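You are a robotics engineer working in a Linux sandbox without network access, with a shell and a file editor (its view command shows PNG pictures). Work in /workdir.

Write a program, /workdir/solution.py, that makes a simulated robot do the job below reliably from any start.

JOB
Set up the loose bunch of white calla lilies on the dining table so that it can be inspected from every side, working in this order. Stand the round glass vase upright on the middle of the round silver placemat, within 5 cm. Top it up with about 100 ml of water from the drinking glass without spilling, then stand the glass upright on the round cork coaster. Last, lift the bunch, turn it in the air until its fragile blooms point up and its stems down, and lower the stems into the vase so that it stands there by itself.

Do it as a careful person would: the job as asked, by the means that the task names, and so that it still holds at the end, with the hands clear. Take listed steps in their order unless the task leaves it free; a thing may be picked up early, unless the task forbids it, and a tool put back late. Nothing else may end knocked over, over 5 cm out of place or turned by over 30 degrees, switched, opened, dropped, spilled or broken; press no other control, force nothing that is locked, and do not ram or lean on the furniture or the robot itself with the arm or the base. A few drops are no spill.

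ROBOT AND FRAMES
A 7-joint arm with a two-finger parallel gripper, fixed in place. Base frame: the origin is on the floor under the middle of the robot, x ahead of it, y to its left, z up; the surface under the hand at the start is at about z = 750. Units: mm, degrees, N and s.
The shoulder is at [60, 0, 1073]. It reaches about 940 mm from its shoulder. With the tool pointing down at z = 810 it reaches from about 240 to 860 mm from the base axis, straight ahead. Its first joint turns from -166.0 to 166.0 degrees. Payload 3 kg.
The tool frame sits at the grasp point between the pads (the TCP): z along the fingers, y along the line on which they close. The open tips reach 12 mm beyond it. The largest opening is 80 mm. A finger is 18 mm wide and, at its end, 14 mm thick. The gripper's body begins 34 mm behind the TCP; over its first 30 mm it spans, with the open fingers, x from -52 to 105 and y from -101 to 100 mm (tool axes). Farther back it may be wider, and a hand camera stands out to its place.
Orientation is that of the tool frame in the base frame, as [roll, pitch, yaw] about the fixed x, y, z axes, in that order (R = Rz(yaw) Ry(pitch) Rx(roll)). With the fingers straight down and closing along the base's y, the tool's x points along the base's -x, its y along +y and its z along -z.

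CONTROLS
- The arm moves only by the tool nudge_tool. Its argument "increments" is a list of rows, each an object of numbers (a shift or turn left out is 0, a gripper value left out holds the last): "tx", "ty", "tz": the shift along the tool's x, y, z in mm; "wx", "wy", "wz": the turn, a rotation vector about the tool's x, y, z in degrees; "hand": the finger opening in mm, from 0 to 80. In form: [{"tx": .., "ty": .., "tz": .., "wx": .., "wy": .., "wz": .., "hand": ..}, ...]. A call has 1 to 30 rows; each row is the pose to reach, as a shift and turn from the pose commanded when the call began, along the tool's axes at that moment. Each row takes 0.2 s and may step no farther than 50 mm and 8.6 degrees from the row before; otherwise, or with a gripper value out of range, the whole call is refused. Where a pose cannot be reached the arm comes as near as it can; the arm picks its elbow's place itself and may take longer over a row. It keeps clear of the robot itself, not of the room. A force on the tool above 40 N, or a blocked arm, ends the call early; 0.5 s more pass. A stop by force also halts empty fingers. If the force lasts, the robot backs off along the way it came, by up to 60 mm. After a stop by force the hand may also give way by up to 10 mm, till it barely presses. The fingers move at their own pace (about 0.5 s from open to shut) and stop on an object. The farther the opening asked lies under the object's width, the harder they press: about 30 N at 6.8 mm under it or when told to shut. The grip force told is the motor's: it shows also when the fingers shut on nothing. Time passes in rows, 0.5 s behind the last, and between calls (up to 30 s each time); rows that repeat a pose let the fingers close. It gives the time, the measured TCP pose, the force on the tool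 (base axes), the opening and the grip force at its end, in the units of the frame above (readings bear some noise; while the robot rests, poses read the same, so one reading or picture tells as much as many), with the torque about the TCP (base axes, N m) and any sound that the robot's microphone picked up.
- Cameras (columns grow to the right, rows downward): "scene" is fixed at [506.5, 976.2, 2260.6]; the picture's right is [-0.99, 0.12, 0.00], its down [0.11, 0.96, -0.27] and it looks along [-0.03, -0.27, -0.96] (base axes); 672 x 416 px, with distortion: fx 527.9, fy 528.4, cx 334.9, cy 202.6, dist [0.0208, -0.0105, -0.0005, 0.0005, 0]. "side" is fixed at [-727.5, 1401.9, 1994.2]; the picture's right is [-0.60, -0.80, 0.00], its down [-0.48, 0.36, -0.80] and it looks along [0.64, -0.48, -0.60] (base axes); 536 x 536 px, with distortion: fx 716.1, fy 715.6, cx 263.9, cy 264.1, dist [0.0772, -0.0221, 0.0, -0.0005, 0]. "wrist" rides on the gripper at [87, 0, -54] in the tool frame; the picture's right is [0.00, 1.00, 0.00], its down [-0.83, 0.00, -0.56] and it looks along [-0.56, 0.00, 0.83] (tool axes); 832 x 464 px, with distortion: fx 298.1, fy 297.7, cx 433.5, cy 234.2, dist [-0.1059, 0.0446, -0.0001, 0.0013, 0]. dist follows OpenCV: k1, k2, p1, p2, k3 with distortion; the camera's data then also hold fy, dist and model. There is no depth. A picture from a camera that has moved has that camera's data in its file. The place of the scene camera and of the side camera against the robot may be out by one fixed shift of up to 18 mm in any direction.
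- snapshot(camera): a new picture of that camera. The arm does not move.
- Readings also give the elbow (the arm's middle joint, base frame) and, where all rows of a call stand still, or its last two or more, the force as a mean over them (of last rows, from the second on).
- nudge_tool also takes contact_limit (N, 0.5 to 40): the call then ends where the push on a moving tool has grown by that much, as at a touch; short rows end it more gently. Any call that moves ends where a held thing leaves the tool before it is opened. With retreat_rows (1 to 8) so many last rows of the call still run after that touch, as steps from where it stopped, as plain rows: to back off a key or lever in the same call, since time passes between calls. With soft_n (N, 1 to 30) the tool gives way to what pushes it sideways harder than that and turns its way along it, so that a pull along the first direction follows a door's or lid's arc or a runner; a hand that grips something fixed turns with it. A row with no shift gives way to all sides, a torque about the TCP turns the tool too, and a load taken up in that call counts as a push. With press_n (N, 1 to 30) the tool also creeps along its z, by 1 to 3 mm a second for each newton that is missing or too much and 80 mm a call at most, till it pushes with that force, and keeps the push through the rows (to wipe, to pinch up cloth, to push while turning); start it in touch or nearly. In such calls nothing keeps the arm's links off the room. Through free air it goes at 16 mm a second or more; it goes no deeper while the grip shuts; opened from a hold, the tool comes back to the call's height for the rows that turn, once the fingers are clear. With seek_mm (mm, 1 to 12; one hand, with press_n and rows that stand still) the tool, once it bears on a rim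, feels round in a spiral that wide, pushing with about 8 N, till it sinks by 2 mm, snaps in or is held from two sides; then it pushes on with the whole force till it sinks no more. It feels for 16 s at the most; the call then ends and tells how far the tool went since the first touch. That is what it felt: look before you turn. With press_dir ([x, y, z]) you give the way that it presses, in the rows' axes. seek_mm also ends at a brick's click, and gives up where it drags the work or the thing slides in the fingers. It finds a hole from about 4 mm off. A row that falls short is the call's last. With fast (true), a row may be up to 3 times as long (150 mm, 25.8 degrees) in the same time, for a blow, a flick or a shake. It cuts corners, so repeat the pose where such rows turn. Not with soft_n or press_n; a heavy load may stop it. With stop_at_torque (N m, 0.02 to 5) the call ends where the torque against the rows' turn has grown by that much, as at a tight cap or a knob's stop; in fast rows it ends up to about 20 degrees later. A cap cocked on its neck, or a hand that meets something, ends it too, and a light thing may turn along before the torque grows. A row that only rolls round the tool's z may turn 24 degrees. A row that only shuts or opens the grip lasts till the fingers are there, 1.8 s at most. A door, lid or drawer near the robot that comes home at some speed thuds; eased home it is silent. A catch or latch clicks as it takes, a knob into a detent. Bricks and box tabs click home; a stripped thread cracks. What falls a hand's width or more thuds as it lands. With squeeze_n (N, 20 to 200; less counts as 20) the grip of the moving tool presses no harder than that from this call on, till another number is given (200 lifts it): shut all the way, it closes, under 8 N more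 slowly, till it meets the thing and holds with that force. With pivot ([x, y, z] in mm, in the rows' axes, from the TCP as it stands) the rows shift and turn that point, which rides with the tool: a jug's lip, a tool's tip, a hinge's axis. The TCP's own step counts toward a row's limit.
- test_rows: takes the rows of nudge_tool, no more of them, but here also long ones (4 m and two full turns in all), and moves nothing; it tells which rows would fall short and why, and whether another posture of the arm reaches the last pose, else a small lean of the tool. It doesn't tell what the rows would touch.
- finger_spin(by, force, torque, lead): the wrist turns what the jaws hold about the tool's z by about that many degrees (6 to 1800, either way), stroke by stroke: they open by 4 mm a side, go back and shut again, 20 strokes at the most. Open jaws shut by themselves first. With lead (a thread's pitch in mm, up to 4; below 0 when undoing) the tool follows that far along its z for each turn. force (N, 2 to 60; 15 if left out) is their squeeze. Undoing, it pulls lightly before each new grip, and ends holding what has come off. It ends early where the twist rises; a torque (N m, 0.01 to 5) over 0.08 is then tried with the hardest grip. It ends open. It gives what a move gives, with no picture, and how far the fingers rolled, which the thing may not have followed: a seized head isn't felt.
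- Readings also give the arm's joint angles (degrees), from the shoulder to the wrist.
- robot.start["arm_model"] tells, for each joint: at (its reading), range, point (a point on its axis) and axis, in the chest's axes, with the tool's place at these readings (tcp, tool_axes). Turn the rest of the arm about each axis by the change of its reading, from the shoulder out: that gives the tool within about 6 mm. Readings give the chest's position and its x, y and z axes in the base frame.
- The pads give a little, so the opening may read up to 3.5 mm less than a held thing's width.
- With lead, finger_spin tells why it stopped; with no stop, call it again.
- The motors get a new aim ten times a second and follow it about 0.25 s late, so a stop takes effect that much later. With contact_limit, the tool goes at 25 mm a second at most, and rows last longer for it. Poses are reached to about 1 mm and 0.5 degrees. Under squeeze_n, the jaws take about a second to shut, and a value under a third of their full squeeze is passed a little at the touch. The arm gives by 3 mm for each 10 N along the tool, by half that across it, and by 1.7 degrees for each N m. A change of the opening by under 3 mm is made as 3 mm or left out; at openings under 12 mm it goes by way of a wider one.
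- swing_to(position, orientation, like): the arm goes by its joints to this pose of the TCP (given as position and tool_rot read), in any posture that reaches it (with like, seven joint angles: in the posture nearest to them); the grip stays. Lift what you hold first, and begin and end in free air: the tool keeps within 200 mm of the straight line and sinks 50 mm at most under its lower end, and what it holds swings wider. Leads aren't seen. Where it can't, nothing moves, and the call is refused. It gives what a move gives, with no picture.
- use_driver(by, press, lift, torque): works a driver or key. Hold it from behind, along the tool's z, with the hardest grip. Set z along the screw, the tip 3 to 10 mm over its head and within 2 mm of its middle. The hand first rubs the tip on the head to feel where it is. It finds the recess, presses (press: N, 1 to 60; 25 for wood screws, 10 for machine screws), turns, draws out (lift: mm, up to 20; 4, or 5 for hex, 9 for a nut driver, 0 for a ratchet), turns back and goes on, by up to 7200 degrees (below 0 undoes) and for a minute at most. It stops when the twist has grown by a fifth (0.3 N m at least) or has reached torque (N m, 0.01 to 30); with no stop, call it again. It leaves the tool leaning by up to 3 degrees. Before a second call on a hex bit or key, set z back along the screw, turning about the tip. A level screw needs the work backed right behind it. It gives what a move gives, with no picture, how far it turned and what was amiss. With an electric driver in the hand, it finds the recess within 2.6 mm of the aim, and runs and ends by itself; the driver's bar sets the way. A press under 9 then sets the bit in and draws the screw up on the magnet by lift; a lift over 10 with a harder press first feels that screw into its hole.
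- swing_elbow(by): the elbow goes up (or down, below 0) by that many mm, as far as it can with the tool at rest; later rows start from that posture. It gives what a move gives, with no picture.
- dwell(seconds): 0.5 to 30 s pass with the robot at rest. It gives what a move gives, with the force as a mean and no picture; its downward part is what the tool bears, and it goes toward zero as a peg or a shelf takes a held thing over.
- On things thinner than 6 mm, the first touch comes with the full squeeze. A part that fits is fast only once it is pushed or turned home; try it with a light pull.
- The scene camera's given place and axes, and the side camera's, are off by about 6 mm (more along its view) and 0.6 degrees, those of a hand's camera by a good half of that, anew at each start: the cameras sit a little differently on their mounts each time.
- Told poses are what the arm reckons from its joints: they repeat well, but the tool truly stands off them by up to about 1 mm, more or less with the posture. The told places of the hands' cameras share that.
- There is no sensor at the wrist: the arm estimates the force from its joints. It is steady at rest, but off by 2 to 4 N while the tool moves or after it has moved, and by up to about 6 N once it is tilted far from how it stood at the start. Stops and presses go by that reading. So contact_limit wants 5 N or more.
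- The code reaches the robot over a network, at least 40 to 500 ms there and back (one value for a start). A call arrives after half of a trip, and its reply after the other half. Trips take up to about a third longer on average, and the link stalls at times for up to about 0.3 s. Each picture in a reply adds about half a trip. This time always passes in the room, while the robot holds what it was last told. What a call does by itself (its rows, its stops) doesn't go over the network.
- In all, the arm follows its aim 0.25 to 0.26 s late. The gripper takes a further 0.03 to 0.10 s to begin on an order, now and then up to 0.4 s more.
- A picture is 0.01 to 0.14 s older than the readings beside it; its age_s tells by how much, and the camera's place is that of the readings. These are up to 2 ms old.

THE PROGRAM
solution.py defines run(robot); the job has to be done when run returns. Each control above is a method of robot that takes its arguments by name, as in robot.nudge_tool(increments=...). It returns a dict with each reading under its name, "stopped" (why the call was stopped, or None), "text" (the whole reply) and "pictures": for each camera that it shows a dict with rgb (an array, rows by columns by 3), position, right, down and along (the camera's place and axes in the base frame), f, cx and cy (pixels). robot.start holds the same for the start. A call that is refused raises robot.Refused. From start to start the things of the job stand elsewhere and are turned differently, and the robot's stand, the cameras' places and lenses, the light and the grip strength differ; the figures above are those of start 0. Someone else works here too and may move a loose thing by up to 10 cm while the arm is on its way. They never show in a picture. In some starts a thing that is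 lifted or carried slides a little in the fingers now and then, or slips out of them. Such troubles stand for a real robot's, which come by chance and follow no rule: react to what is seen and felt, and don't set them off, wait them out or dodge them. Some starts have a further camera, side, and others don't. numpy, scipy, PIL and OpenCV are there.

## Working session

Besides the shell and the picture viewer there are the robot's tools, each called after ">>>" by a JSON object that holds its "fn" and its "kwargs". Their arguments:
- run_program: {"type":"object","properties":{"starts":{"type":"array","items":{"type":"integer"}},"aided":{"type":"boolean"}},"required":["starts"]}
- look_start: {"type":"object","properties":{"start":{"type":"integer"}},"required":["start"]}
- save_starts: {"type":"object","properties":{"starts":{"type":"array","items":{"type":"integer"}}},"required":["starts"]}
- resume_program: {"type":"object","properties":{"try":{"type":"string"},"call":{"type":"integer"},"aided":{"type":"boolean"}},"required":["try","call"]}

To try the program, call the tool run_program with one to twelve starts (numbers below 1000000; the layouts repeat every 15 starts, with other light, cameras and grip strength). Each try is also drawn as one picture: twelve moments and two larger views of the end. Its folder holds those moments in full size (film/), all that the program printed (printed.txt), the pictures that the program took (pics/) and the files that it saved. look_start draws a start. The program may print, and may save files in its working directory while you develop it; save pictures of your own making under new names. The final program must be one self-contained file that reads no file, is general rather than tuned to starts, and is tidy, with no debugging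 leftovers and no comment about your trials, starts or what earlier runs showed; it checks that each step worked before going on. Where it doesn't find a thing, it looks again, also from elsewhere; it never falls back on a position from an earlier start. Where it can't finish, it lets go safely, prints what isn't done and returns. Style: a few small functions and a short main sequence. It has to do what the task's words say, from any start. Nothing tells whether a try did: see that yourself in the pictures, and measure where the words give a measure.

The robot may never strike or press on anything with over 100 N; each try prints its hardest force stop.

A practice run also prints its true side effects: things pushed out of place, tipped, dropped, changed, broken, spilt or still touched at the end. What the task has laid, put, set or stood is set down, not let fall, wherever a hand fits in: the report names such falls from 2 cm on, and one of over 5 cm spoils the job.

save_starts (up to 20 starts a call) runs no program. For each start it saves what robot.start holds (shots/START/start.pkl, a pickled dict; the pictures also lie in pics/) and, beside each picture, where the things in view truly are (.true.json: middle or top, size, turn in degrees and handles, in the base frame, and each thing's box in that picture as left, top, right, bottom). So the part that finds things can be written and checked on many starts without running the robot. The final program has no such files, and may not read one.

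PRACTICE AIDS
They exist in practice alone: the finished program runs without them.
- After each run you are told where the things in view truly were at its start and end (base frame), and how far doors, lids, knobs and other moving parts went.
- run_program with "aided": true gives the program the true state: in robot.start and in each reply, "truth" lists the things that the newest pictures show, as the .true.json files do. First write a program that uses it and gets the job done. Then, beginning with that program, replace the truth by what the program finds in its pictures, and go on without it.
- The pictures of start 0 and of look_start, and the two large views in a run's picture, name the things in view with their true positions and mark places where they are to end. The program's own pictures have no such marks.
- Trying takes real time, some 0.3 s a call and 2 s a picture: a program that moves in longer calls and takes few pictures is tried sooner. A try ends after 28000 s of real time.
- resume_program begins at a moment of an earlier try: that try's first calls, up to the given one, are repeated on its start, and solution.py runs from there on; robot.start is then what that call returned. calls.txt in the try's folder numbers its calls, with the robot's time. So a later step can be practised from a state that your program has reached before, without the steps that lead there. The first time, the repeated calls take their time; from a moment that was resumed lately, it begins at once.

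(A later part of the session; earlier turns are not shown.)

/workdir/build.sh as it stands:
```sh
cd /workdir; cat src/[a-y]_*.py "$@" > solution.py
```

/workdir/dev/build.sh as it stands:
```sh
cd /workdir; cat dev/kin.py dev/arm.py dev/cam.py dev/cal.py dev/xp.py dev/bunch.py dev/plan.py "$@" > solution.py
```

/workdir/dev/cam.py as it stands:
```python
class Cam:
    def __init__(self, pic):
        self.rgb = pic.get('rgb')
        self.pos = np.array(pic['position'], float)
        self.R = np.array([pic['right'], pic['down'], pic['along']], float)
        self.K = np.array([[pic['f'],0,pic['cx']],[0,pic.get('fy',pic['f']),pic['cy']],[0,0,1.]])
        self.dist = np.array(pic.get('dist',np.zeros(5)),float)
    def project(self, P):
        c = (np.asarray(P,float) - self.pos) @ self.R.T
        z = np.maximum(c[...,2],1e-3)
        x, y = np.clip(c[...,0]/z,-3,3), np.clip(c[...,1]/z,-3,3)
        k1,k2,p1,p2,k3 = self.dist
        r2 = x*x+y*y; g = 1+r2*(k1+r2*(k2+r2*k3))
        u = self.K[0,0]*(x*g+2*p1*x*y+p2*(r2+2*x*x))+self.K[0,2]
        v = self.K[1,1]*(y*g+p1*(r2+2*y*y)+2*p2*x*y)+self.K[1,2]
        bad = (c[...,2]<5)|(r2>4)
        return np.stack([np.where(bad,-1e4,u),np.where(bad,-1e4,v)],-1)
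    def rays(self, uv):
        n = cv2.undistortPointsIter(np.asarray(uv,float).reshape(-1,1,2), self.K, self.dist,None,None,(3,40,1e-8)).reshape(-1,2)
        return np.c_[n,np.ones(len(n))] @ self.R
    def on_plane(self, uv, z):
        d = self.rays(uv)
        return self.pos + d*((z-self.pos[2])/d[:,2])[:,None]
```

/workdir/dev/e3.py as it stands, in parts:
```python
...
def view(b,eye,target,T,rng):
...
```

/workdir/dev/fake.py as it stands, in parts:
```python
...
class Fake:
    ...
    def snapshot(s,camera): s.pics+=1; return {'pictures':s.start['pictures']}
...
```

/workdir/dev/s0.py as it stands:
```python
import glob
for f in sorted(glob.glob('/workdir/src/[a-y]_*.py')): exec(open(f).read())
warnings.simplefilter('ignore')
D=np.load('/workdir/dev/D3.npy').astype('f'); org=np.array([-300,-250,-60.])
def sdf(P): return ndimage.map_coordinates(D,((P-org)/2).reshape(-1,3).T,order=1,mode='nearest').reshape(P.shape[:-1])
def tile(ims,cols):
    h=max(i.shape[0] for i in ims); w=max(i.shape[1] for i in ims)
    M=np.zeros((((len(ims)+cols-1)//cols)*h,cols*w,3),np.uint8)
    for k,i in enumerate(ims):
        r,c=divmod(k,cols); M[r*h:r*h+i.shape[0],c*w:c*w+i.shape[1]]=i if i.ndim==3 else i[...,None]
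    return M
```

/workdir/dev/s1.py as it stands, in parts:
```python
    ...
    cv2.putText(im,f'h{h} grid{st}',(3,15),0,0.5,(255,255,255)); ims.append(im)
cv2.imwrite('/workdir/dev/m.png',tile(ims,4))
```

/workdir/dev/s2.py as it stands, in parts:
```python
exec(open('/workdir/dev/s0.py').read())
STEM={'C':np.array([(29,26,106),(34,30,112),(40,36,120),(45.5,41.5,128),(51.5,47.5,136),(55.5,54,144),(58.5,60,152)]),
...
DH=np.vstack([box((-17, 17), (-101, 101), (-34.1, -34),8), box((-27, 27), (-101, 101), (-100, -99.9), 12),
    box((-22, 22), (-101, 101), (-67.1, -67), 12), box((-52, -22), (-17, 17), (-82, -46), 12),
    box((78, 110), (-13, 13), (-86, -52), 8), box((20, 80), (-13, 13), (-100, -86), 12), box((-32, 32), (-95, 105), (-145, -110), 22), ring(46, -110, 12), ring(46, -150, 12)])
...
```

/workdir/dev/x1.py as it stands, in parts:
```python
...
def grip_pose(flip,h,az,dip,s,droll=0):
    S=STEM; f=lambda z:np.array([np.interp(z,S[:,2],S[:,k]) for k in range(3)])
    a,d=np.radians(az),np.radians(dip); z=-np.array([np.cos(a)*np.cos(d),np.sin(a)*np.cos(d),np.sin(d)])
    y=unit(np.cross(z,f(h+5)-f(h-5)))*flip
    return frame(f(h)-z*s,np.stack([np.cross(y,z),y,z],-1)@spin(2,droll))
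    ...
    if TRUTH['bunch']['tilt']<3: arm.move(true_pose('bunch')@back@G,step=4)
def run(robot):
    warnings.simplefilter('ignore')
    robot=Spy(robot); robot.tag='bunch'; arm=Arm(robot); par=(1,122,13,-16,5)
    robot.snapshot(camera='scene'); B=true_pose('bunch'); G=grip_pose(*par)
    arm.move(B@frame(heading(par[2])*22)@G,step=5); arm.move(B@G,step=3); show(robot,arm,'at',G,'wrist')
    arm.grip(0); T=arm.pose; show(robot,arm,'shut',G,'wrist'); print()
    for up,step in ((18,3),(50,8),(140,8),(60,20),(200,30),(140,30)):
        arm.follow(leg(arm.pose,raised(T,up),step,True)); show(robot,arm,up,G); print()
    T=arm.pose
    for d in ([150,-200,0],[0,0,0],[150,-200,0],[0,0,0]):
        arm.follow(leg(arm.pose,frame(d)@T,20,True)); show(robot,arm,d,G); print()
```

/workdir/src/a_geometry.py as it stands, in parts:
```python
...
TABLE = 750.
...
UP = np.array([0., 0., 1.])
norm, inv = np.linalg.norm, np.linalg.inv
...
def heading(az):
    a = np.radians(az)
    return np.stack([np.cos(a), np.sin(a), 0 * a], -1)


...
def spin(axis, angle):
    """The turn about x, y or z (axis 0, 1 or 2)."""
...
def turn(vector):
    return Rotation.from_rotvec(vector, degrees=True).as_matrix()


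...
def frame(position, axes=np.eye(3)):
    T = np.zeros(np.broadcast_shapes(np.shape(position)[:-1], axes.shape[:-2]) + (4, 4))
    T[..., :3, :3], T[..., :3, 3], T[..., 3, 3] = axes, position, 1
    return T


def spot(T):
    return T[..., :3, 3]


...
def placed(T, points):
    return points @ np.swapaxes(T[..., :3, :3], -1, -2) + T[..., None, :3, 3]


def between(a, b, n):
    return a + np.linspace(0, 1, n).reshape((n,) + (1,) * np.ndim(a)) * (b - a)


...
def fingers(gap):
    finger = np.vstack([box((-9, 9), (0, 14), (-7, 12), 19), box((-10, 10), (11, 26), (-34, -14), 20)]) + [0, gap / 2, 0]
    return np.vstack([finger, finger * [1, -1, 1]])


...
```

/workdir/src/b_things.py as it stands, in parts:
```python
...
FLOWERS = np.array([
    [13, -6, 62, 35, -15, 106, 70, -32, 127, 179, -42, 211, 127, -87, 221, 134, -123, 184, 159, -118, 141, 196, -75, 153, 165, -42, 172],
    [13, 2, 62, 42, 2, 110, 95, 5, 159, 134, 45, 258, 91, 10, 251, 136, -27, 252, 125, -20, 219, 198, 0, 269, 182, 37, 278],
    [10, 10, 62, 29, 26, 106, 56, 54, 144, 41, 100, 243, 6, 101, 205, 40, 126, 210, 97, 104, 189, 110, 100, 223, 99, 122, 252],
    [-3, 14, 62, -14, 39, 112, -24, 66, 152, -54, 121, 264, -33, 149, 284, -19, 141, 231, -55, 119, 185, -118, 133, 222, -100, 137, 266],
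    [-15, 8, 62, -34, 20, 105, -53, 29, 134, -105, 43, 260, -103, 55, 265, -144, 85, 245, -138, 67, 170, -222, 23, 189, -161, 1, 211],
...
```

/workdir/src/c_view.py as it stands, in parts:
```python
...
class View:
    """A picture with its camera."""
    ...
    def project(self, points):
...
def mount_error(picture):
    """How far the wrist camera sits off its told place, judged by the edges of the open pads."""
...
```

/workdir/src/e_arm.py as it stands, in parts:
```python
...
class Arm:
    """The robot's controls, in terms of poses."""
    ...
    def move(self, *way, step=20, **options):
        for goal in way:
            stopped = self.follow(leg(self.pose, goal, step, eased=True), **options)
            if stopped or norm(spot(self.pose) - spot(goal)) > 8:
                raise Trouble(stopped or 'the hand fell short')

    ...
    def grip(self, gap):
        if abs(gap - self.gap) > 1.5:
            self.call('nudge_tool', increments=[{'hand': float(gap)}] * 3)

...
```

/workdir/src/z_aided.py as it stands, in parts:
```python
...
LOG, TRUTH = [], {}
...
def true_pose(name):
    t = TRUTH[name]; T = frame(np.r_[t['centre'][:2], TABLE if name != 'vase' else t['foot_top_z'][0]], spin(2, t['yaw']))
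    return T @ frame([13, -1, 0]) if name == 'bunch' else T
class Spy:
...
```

>>> {"fn": "resume_program", "kwargs": {"try": "runs/021_start0", "call": 87, "aided": true}}

```text
start 0: the program ran to its end; ended at 173 s after 26 calls; force stops 0; side effects: lilies is still touched; picture: runs/027_start0/film.png
truly, at the start (base frame, mm): glass vase middle [310.0, 500.0, 805.0], turned -90.0 degrees; round placemat middle [616.0, 484.0, 751.0], turned -90.0 degrees; drinking glass middle [178.0, 259.0, 805.0], turned -179.0 degrees; cork coaster middle [136.0, 401.0, 753.0], turned -156.0 degrees; calla lily bunch middle [399.0, 842.0, 903.0], turned -90.0 degrees; glass vase top [310.0, 500.0, 757.0], turned -90.0 degrees
truly, at the end (base frame, mm): glass vase middle [615.0, 484.0, 806.0], turned -113.0 degrees; round placemat middle [616.0, 484.0, 751.0], turned -90.0 degrees; drinking glass middle [131.0, 401.0, 811.0], turned -165.0 degrees; cork coaster middle [136.0, 401.0, 753.0], turned -156.0 degrees; calla lily bunch middle [390.0, 842.0, 1031.0], turned -85.0 degrees; glass vase top [615.0, 484.0, 759.0], turned -113.0 degrees; laptop lid middle [821.0, 755.0, 872.0], turned to 101.5 degrees (shut 0.0, open 105.0)
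truly, parts that move: laptop lid turns from 0 (shut) to 105 (open) degrees: 101.5 at the start, 101.5 to 101.5 on the way, 101.5 at the end; escape key slides from 0 (shut) to 2 (open) mm: -0 at the start, -0 to -0 on the way, -0 at the end; dim key slides from 0 (shut) to 2 (open) mm: -0 at the start, -0 to -0 on the way, -0 at the end; bright key slides from 0 (shut) to 2 (open) mm: -0 at the start, -0 to -0 on the way, -0 at the end; mute key slides from 0 (shut) to 2 (open) mm: -0 at the start, -0 to -0 on the way, -0 at the end; grave key slides from 0 (shut) to 2 (open) mm: -0 at the start, -0 to -0 on the way, -0 at the end; record key slides from 0 (shut) to 2 (open) mm: -0 at the start, -0 to -0 on the way, -0 at the end; 1 key slides from 0 (shut) to 2 (open) mm: -0 at the start, -0 to -0 on the way, -0 at the end
at gap 26.4 tilt 0 yaw -0 off [0. 1. 0.] | shut gap 9.4 tilt 1 yaw 2 off [-2. -1.  1.] | 
18 gap 9.4 tilt 1 yaw 2 off [-3. -2.  1.] | 
50 gap 9.4 tilt 1 yaw 2 off [-2. -1.  1.] | 
140 gap 9.4 tilt 1 yaw 2 off [-2. -1.  1.] | 
60 gap 9.4 tilt 1 yaw 2 off [-3. -1.  2.] | 
200 gap 9.4 tilt 1 yaw 2 off [-2. -1.  1.] | 
140 gap 9.4 tilt 1 yaw 2 off [-2. -1.  1.] | 
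[150, -200, 0] gap 9.4 tilt 1 yaw 2 off [-2. -2.  1.] | 
[0, 0, 0] gap 9.4 tilt 1 yaw 2 off [-2. -2.  1.] | 
[150, -200, 0] gap 9.2 tilt 3 yaw 3 off [-4. -0. -2.] | 
[0, 0, 0] gap 9.2 tilt 9 yaw 5 off [ -8.   1. -10.] |
```

```bash
cd /workdir; export OMP_NUM_THREADS=1 OPENBLAS_NUM_THREADS=1; cat >> dev/s0.py <<'E'
import json,pickle,os
def load(f):
    d=json.load(open(f[:-4]+'.json')); d['rgb']=cv2.imread(f)[...,::-1].copy(); return d
def run_views(folder):
    L=pickle.load(open(folder+'/log.pkl','rb')); F=sorted(f for f in glob.glob(folder+'/pics/*.png') if not os.path.basename(f).startswith('000'))
    assert len(L)==len(F),(len(L),len(F))
    P=[load(f) for f in F]; errs=[mount_error(p) for p,e in zip(P,L) if e['camera']=='wrist' and e['gap']>79][:5]; m=np.median(errs,0)
    for f,p,e in zip(F,P,L):
        e['file']=f; e['view']=View(p,m if e['camera']=='wrist' else (0,0,0)); e['tool']=frame(e['p'],Rotation.from_euler('xyz',e['rot'],degrees=True).as_matrix()); e['picture']=p
    return L
def true_of(e,name):
    t=e['truth'][name]; T=frame(np.r_[t['centre'][:2],TABLE if name not in('vase','glass') else t['foot_top_z'][0]],spin(2,t['yaw']))
    return T@frame([13,-1,0]) if name=='bunch' else T
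def draw(im,view,P,col,closed=False,s=1):
    uv=view.project(P)*s
    if (uv>-3000).all(): cv2.polylines(im,[np.int32(uv*8)],closed,col,1,cv2.LINE_AA,3)
E
cat > dev/s5.py <<'E'
exec(open('/workdir/dev/s0.py').read())
L=[e for e in run_views('/workdir/runs/021_start0') if e['tag']=='bunch' and e['camera']=='wrist']
ims=[]
for e in L[3:7]:
    v=e['view']; im=v.rgb[...,::-1].copy(); B=true_of(e,'bunch')
    for k,f in enumerate(FLOWERS):
        col=[(0,0,255),(255,0,0),(255,0,255),(0,255,255),(255,255,0)][k%5]
        draw(im,v,placed(B,np.vstack([between(f[0],f[1],5),between(f[1],f[2],5)])),col)
        if k<4:
            R=f[3:]; mid=R.mean(0)
            for r in R: draw(im,v,placed(B,np.array([f[2]+t*(mid-f[2])+(0.1+0.9*t**1.25)*(r-mid) for t in np.linspace(0,1,9)])),col)
            draw(im,v,placed(B,R),col,True)
        u=v.project(placed(B,f[2:3]))[0]; cv2.putText(im,'ABCDEFGHIJ'[k],tuple(np.int32(u)),0,0.5,col,2)
    ims.append(im)
cv2.imwrite('/workdir/dev/m.png',tile(ims,2))
E
python3 dev/s5.py
```

```text
(no output)
```

View /workdir/dev/m.png

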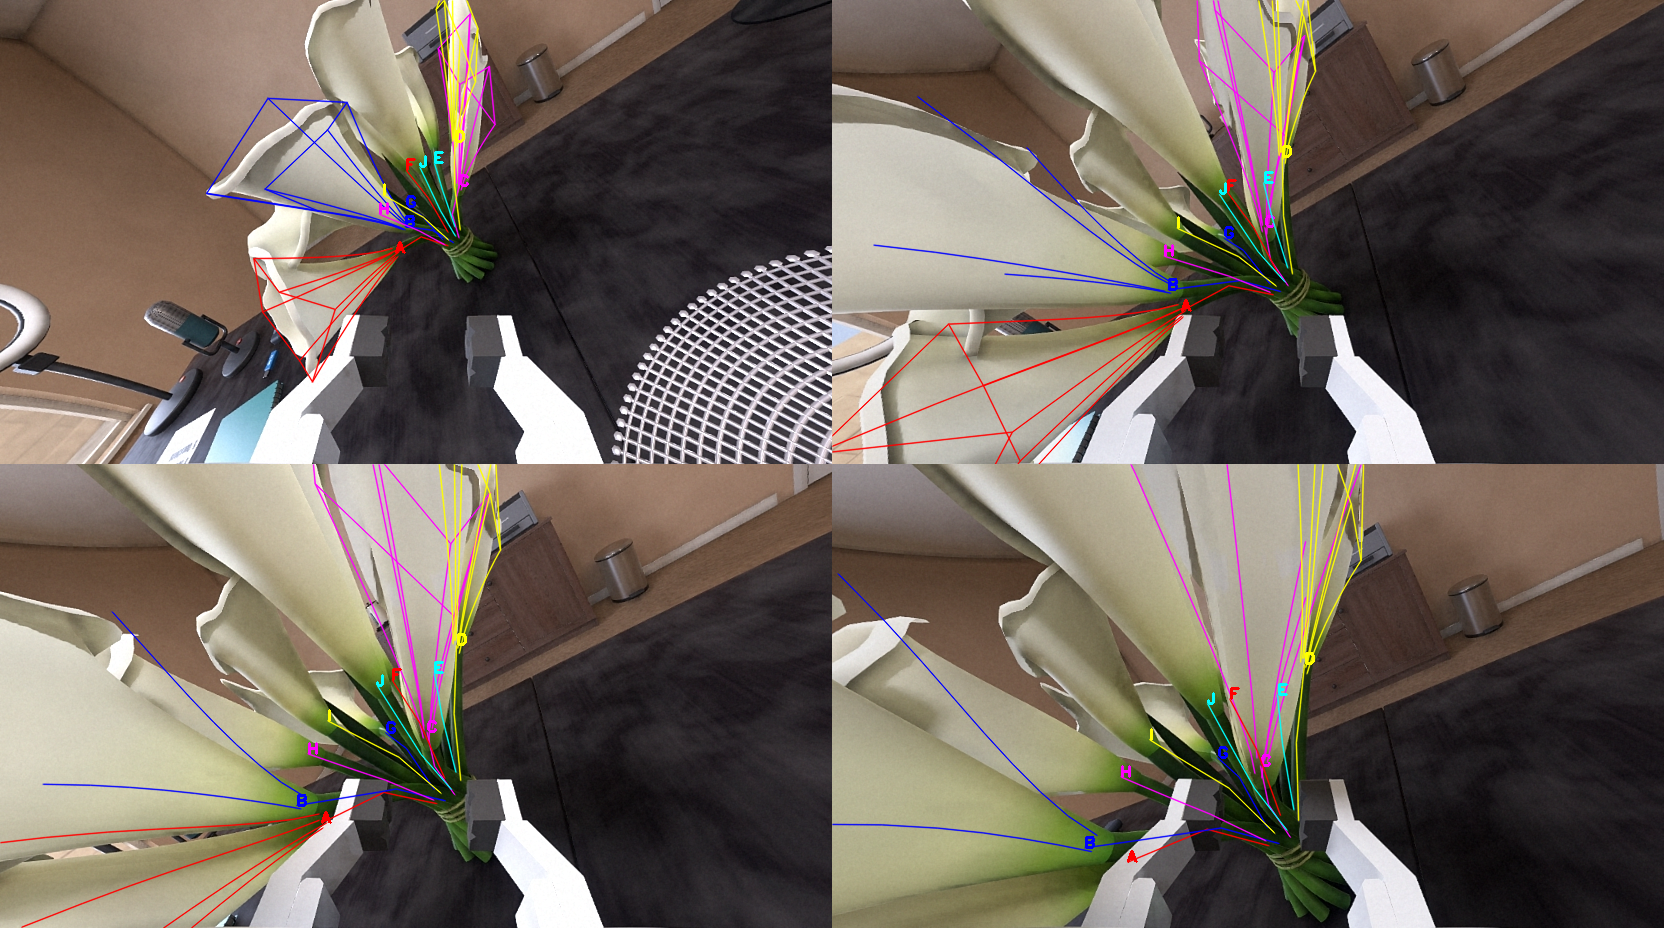

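```bash
cd /workdir; python3 - <<'E'
s=open('dev/x1.py').read()
a=s.index('def run')
s=s[:a]+'''def run(robot):
    warnings.simplefilter('ignore')
    robot=Spy(robot); robot.tag='bunch'; arm=Arm(robot); par=(1,122,13,-16,5); G=grip_pose(*par)
    robot.snapshot(camera='scene'); B=true_pose('bunch')
    arm.move(B@frame(heading(par[2])*22)@G,step=5); arm.move(B@G,step=3); arm.grip(30)
    u=heading(13); v=heading(103); R=G[:3,:3]
    probes=[('fwd',lambda k:frame(-u*3*k)@G),('+y',lambda k:frame(v*2.5*k)@G),('-y',lambda k:frame(-v*2.5*k)@G),('up',lambda k:frame(UP*3*k)@G),
       ('roll+',lambda k:G@frame([0,0,0],spin(2,3*k))),('roll-',lambda k:G@frame([0,0,0],spin(2,-3*k))),('az-',lambda k:frame(spot(G),spin(2,-3*k)@R)),('dip+',lambda k:frame(spot(G),turn(v*-3*k)@R))]
    for name,f in probes:
        robot.snapshot(camera='scene'); B=true_pose('bunch'); t0=TRUTH['bunch']; arm.move(B@G,step=3); print(name,end=': ')
        for k in (1,2,3,4):
            arm.move(B@f(k),step=2); robot.snapshot(camera='scene'); t=TRUTH['bunch']; d=np.subtract(t['centre'],t0['centre'])
            print(k,d.astype(int),int(t['yaw']-t0['yaw']),t['tilt'],end=' | ')
            if norm(d)>2.1 or t['tilt']>1: break
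        print(); arm.move(B@G,step=3)
'''
open('dev/x1.py','w').write(s)
E
sh build.sh src/z_aided.py dev/x1.py
```

```text
(no output)
```

>>> {"fn": "resume_program", "kwargs": {"try": "runs/021_start0", "call": 87, "aided": true}}

```text
start 0: the program ran to its end; ended at 228 s after 90 calls; force stops 0; side effects: none; picture: runs/028_start0/film.png
truly, at the start (base frame, mm): glass vase middle [310.0, 500.0, 805.0], turned -90.0 degrees; round placemat middle [616.0, 484.0, 751.0], turned -90.0 degrees; drinking glass middle [178.0, 259.0, 805.0], turned -179.0 degrees; cork coaster middle [136.0, 401.0, 753.0], turned -156.0 degrees; calla lily bunch middle [399.0, 842.0, 903.0], turned -90.0 degrees; glass vase top [310.0, 500.0, 757.0], turned -90.0 degrees
truly, at the end (base frame, mm): glass vase middle [615.0, 484.0, 806.0], turned -113.0 degrees; round placemat middle [616.0, 484.0, 751.0], turned -90.0 degrees; drinking glass middle [131.0, 401.0, 811.0], turned -165.0 degrees; cork coaster middle [136.0, 401.0, 753.0], turned -156.0 degrees; calla lily bunch middle [400.0, 836.0, 903.0], turned -112.0 degrees; glass vase top [615.0, 484.0, 759.0], turned -113.0 degrees; laptop lid middle [821.0, 755.0, 872.0], turned to 101.5 degrees (shut 0.0, open 105.0); escape key middle [807.0, 614.0, 766.0], slid to -0.0 (shut 0.0, open 2.0); dim key middle [816.0, 631.0, 765.0], slid to -0.0 (shut 0.0, open 2.0); bright key middle [826.0, 649.0, 765.0], slid to -0.0 (shut 0.0, open 2.0); mute key middle [836.0, 666.0, 765.0], slid to -0.0 (shut 0.0, open 2.0); grave key middle [821.0, 605.0, 766.0], slid to -0.0 (shut 0.0, open 2.0)
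truly, parts that move: laptop lid turns from 0 (shut) to 105 (open) degrees: 101.5 at the start, 101.5 to 101.5 on the way, 101.5 at the end; escape key slides from 0 (shut) to 2 (open) mm: -0 at the start, -0 to -0 on the way, -0 at the end; dim key slides from 0 (shut) to 2 (open) mm: -0 at the start, -0 to -0 on the way, -0 at the end; bright key slides from 0 (shut) to 2 (open) mm: -0 at the start, -0 to -0 on the way, -0 at the end; mute key slides from 0 (shut) to 2 (open) mm: -0 at the start, -0 to -0 on the way, -0 at the end; grave key slides from 0 (shut) to 2 (open) mm: -0 at the start, -0 to -0 on the way, -0 at the end; record key slides from 0 (shut) to 2 (open) mm: -0 at the start, -0 to -0 on the way, -0 at the end; 1 key slides from 0 (shut) to 2 (open) mm: -0 at the start, -0 to -0 on the way, -0 at the end
fwd: 1 [ 0 -1  0] -1 0 | 2 [ 0 -1  0] -2 0 | 3 [ 0 -1  0] -3 0 | 4 [-1  1  0] -3 1 | 
+y: 1 [0 0 0] 0 0 | 2 [0 0 0] 0 0 | 3 [0 0 0] 0 0 | 4 [0 0 0] 0 0 | 
-y: 1 [0 0 0] -1 0 | 2 [ 0 -1  0] -3 0 | 3 [ 1 -2  0] -6 0 | 
up: 1 [0 0 0] 0 0 | 2 [0 0 0] -2 0 | 3 [0 0 0] -2 0 | 4 [0 1 0] -2 1 | 
roll+: 1 [ 0 -1  0] 0 0 | 2 [ 0 -1  0] 0 0 | 3 [ 0 -1  0] 0 0 | 4 [ 0 -1  0] 0 0 | 
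roll-: 1 [0 0 0] 0 0 | 2 [0 0 0] 0 0 | 3 [0 0 0] 0 0 | 4 [0 0 0] -1 0 | 
az-: 1 [0 0 0] -2 0 | 2 [ 0 -1  0] -5 0 | 3 [ 0 -2  0] -7 0 | 4 [ 0 -1  0] -9 0 | 
dip+: 1 [0 0 0] -1 0 | 2 [0 0 0] -2 0 | 3 [-1  1  0] -2 0 | 4 [-2  4  0] 0 2 |
```

```bash
cd /workdir; export OMP_NUM_THREADS=1 OPENBLAS_NUM_THREADS=1; cat > dev/s6.py <<'E'
exec(open('/workdir/dev/s2.py').read().split("if __name__")[0])
for flip in (1,-1):
 for h in (120,124):
  for az in (9,13,17,21,25,29):
    dip=-16 if flip==1 else -10
    T=grip_pose('C',flip,h,az,dip,4); out=[]
    for nm,S in (('hand',DH[np.abs(DH[:,0])<40]),('cam',DH[DH[:,0]>=40]),('back',DH[DH[:,0]<=-40]),('f22',fingers(22)),('f26',fingers(26))):
        P=placed(T,S); d=sdf(P); k=d.argmin(); out.append('%s %.0f %s'%(nm,d[k],P[k].round().astype(int) if d[k]<8 else ''))
    print(flip,h,az,'low %.0f'%placed(T,DH)[:,2].min(),' '.join(out))
E
python3 dev/s6.py
```

```text
1 120 9 low 6 hand -12 [101 -50 144] cam 8  back 46  f22 -0 [ 65   2 122] f26 0 [ 66   0 123]
1 120 13 low 10 hand -8 [107 -45 146] cam 5 [107 104 198] back 48  f22 2 [ 70  13 138] f26 0 [ 71  11 139]
1 120 17 low 13 hand -2 [112 -42 142] cam 2 [104 104 201] back 50  f22 3 [ 72  14 137] f26 1 [ 72  12 138]
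1 120 21 low 17 hand 3 [117 -36 144] cam 1 [101 101 195] back 53  f22 3 [ 27  39 111] f26 2 [ 74  13 136]
1 120 25 low 22 hand 9  cam -1 [ 98 101 197] back 55  f22 2 [ 44   9 120] f26 1 [ 45   7 121]
1 120 29 low 27 hand 14  cam -3 [ 97 101 199] back 56  f22 2 [ 45   9 119] f26 0 [ 46   7 120]
1 124 9 low 11 hand -11 [103 -48 148] cam 10  back 45  f22 -1 [ 68   5 126] f26 -1 [ 68   3 127]
1 124 13 low 14 hand -6 [108 -45 144] cam 7 [112 100 205] back 48  f22 1 [ 70   6 125] f26 1 [ 70   4 125]
1 124 17 low 18 hand -1 [114 -39 145] cam 4 [106 103 198] back 50  f22 4 [ 30  42 114] f26 3 [ 75  14 142]
1 124 21 low 22 hand 4 [120 -33 147] cam 1 [104 103 200] back 53  f22 4 [ 30  42 115] f26 5 [ 77  16 140]
1 124 25 low 26 hand 10  cam -0 [106 101 210] back 56  f22 3 [ 29  42 115] f26 4 [ 47  10 125]
1 124 29 low 31 hand 16  cam -2 [104 100 212] back 57  f22 3 [ 29  41 115] f26 3 [ 49  10 123]
-1 120 9 low 3 hand -10 [ 96 -47 142] cam 52  back 19  f22 -2 [ 65   2 125] f26 -1 [ 65   0 126]
-1 120 13 low 1 hand -11 [104 -47 147] cam 53  back 16  f22 0 [ 67   4 124] f26 0 [ 67   2 124]
-1 120 17 low -1 hand -5 [109 -42 149] cam 54  back 14  f22 3 [ 69   5 122] f26 2 [ 70  12 141]
-1 120 21 low -2 hand 1 [114 -38 144] cam 55  back 12  f22 3 [ 28  39 109] f26 2 [ 72  13 139]
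-1 120 25 low -3 hand 5 [119 -33 145] cam 56  back 10  f22 2 [ 44   9 120] f26 1 [ 45   7 121]
-1 120 29 low -4 hand 11  cam 57  back 8 [ 82  80 160] f22 2 [ 45   9 119] f26 -0 [ 46   7 119]
-1 124 9 low 6 hand -12 [100 -51 148] cam 55  back 18  f22 -3 [ 68   5 129] f26 -3 [ 68   3 130]
-1 124 13 low 5 hand -10 [106 -45 150] cam 56  back 16  f22 -0 [ 70   6 127] f26 -1 [ 70   4 128]
-1 124 17 low 3 hand -4 [112 -42 146] cam 57  back 13  f22 3 [ 72   8 126] f26 2 [ 72   6 126]
-1 124 21 low 2 hand 1 [117 -36 147] cam 58  back 11  f22 3 [ 31  42 113] f26 4 [ 75  15 143]
-1 124 25 low 1 hand 6 [105   7 151] cam 60  back 9  f22 3 [ 30  42 114] f26 3 [ 47  10 124]
-1 124 29 low 0 hand 10  cam 61  back 7 [ 85  82 164] f22 3 [ 30  42 114] f26 2 [ 49  10 123]
```

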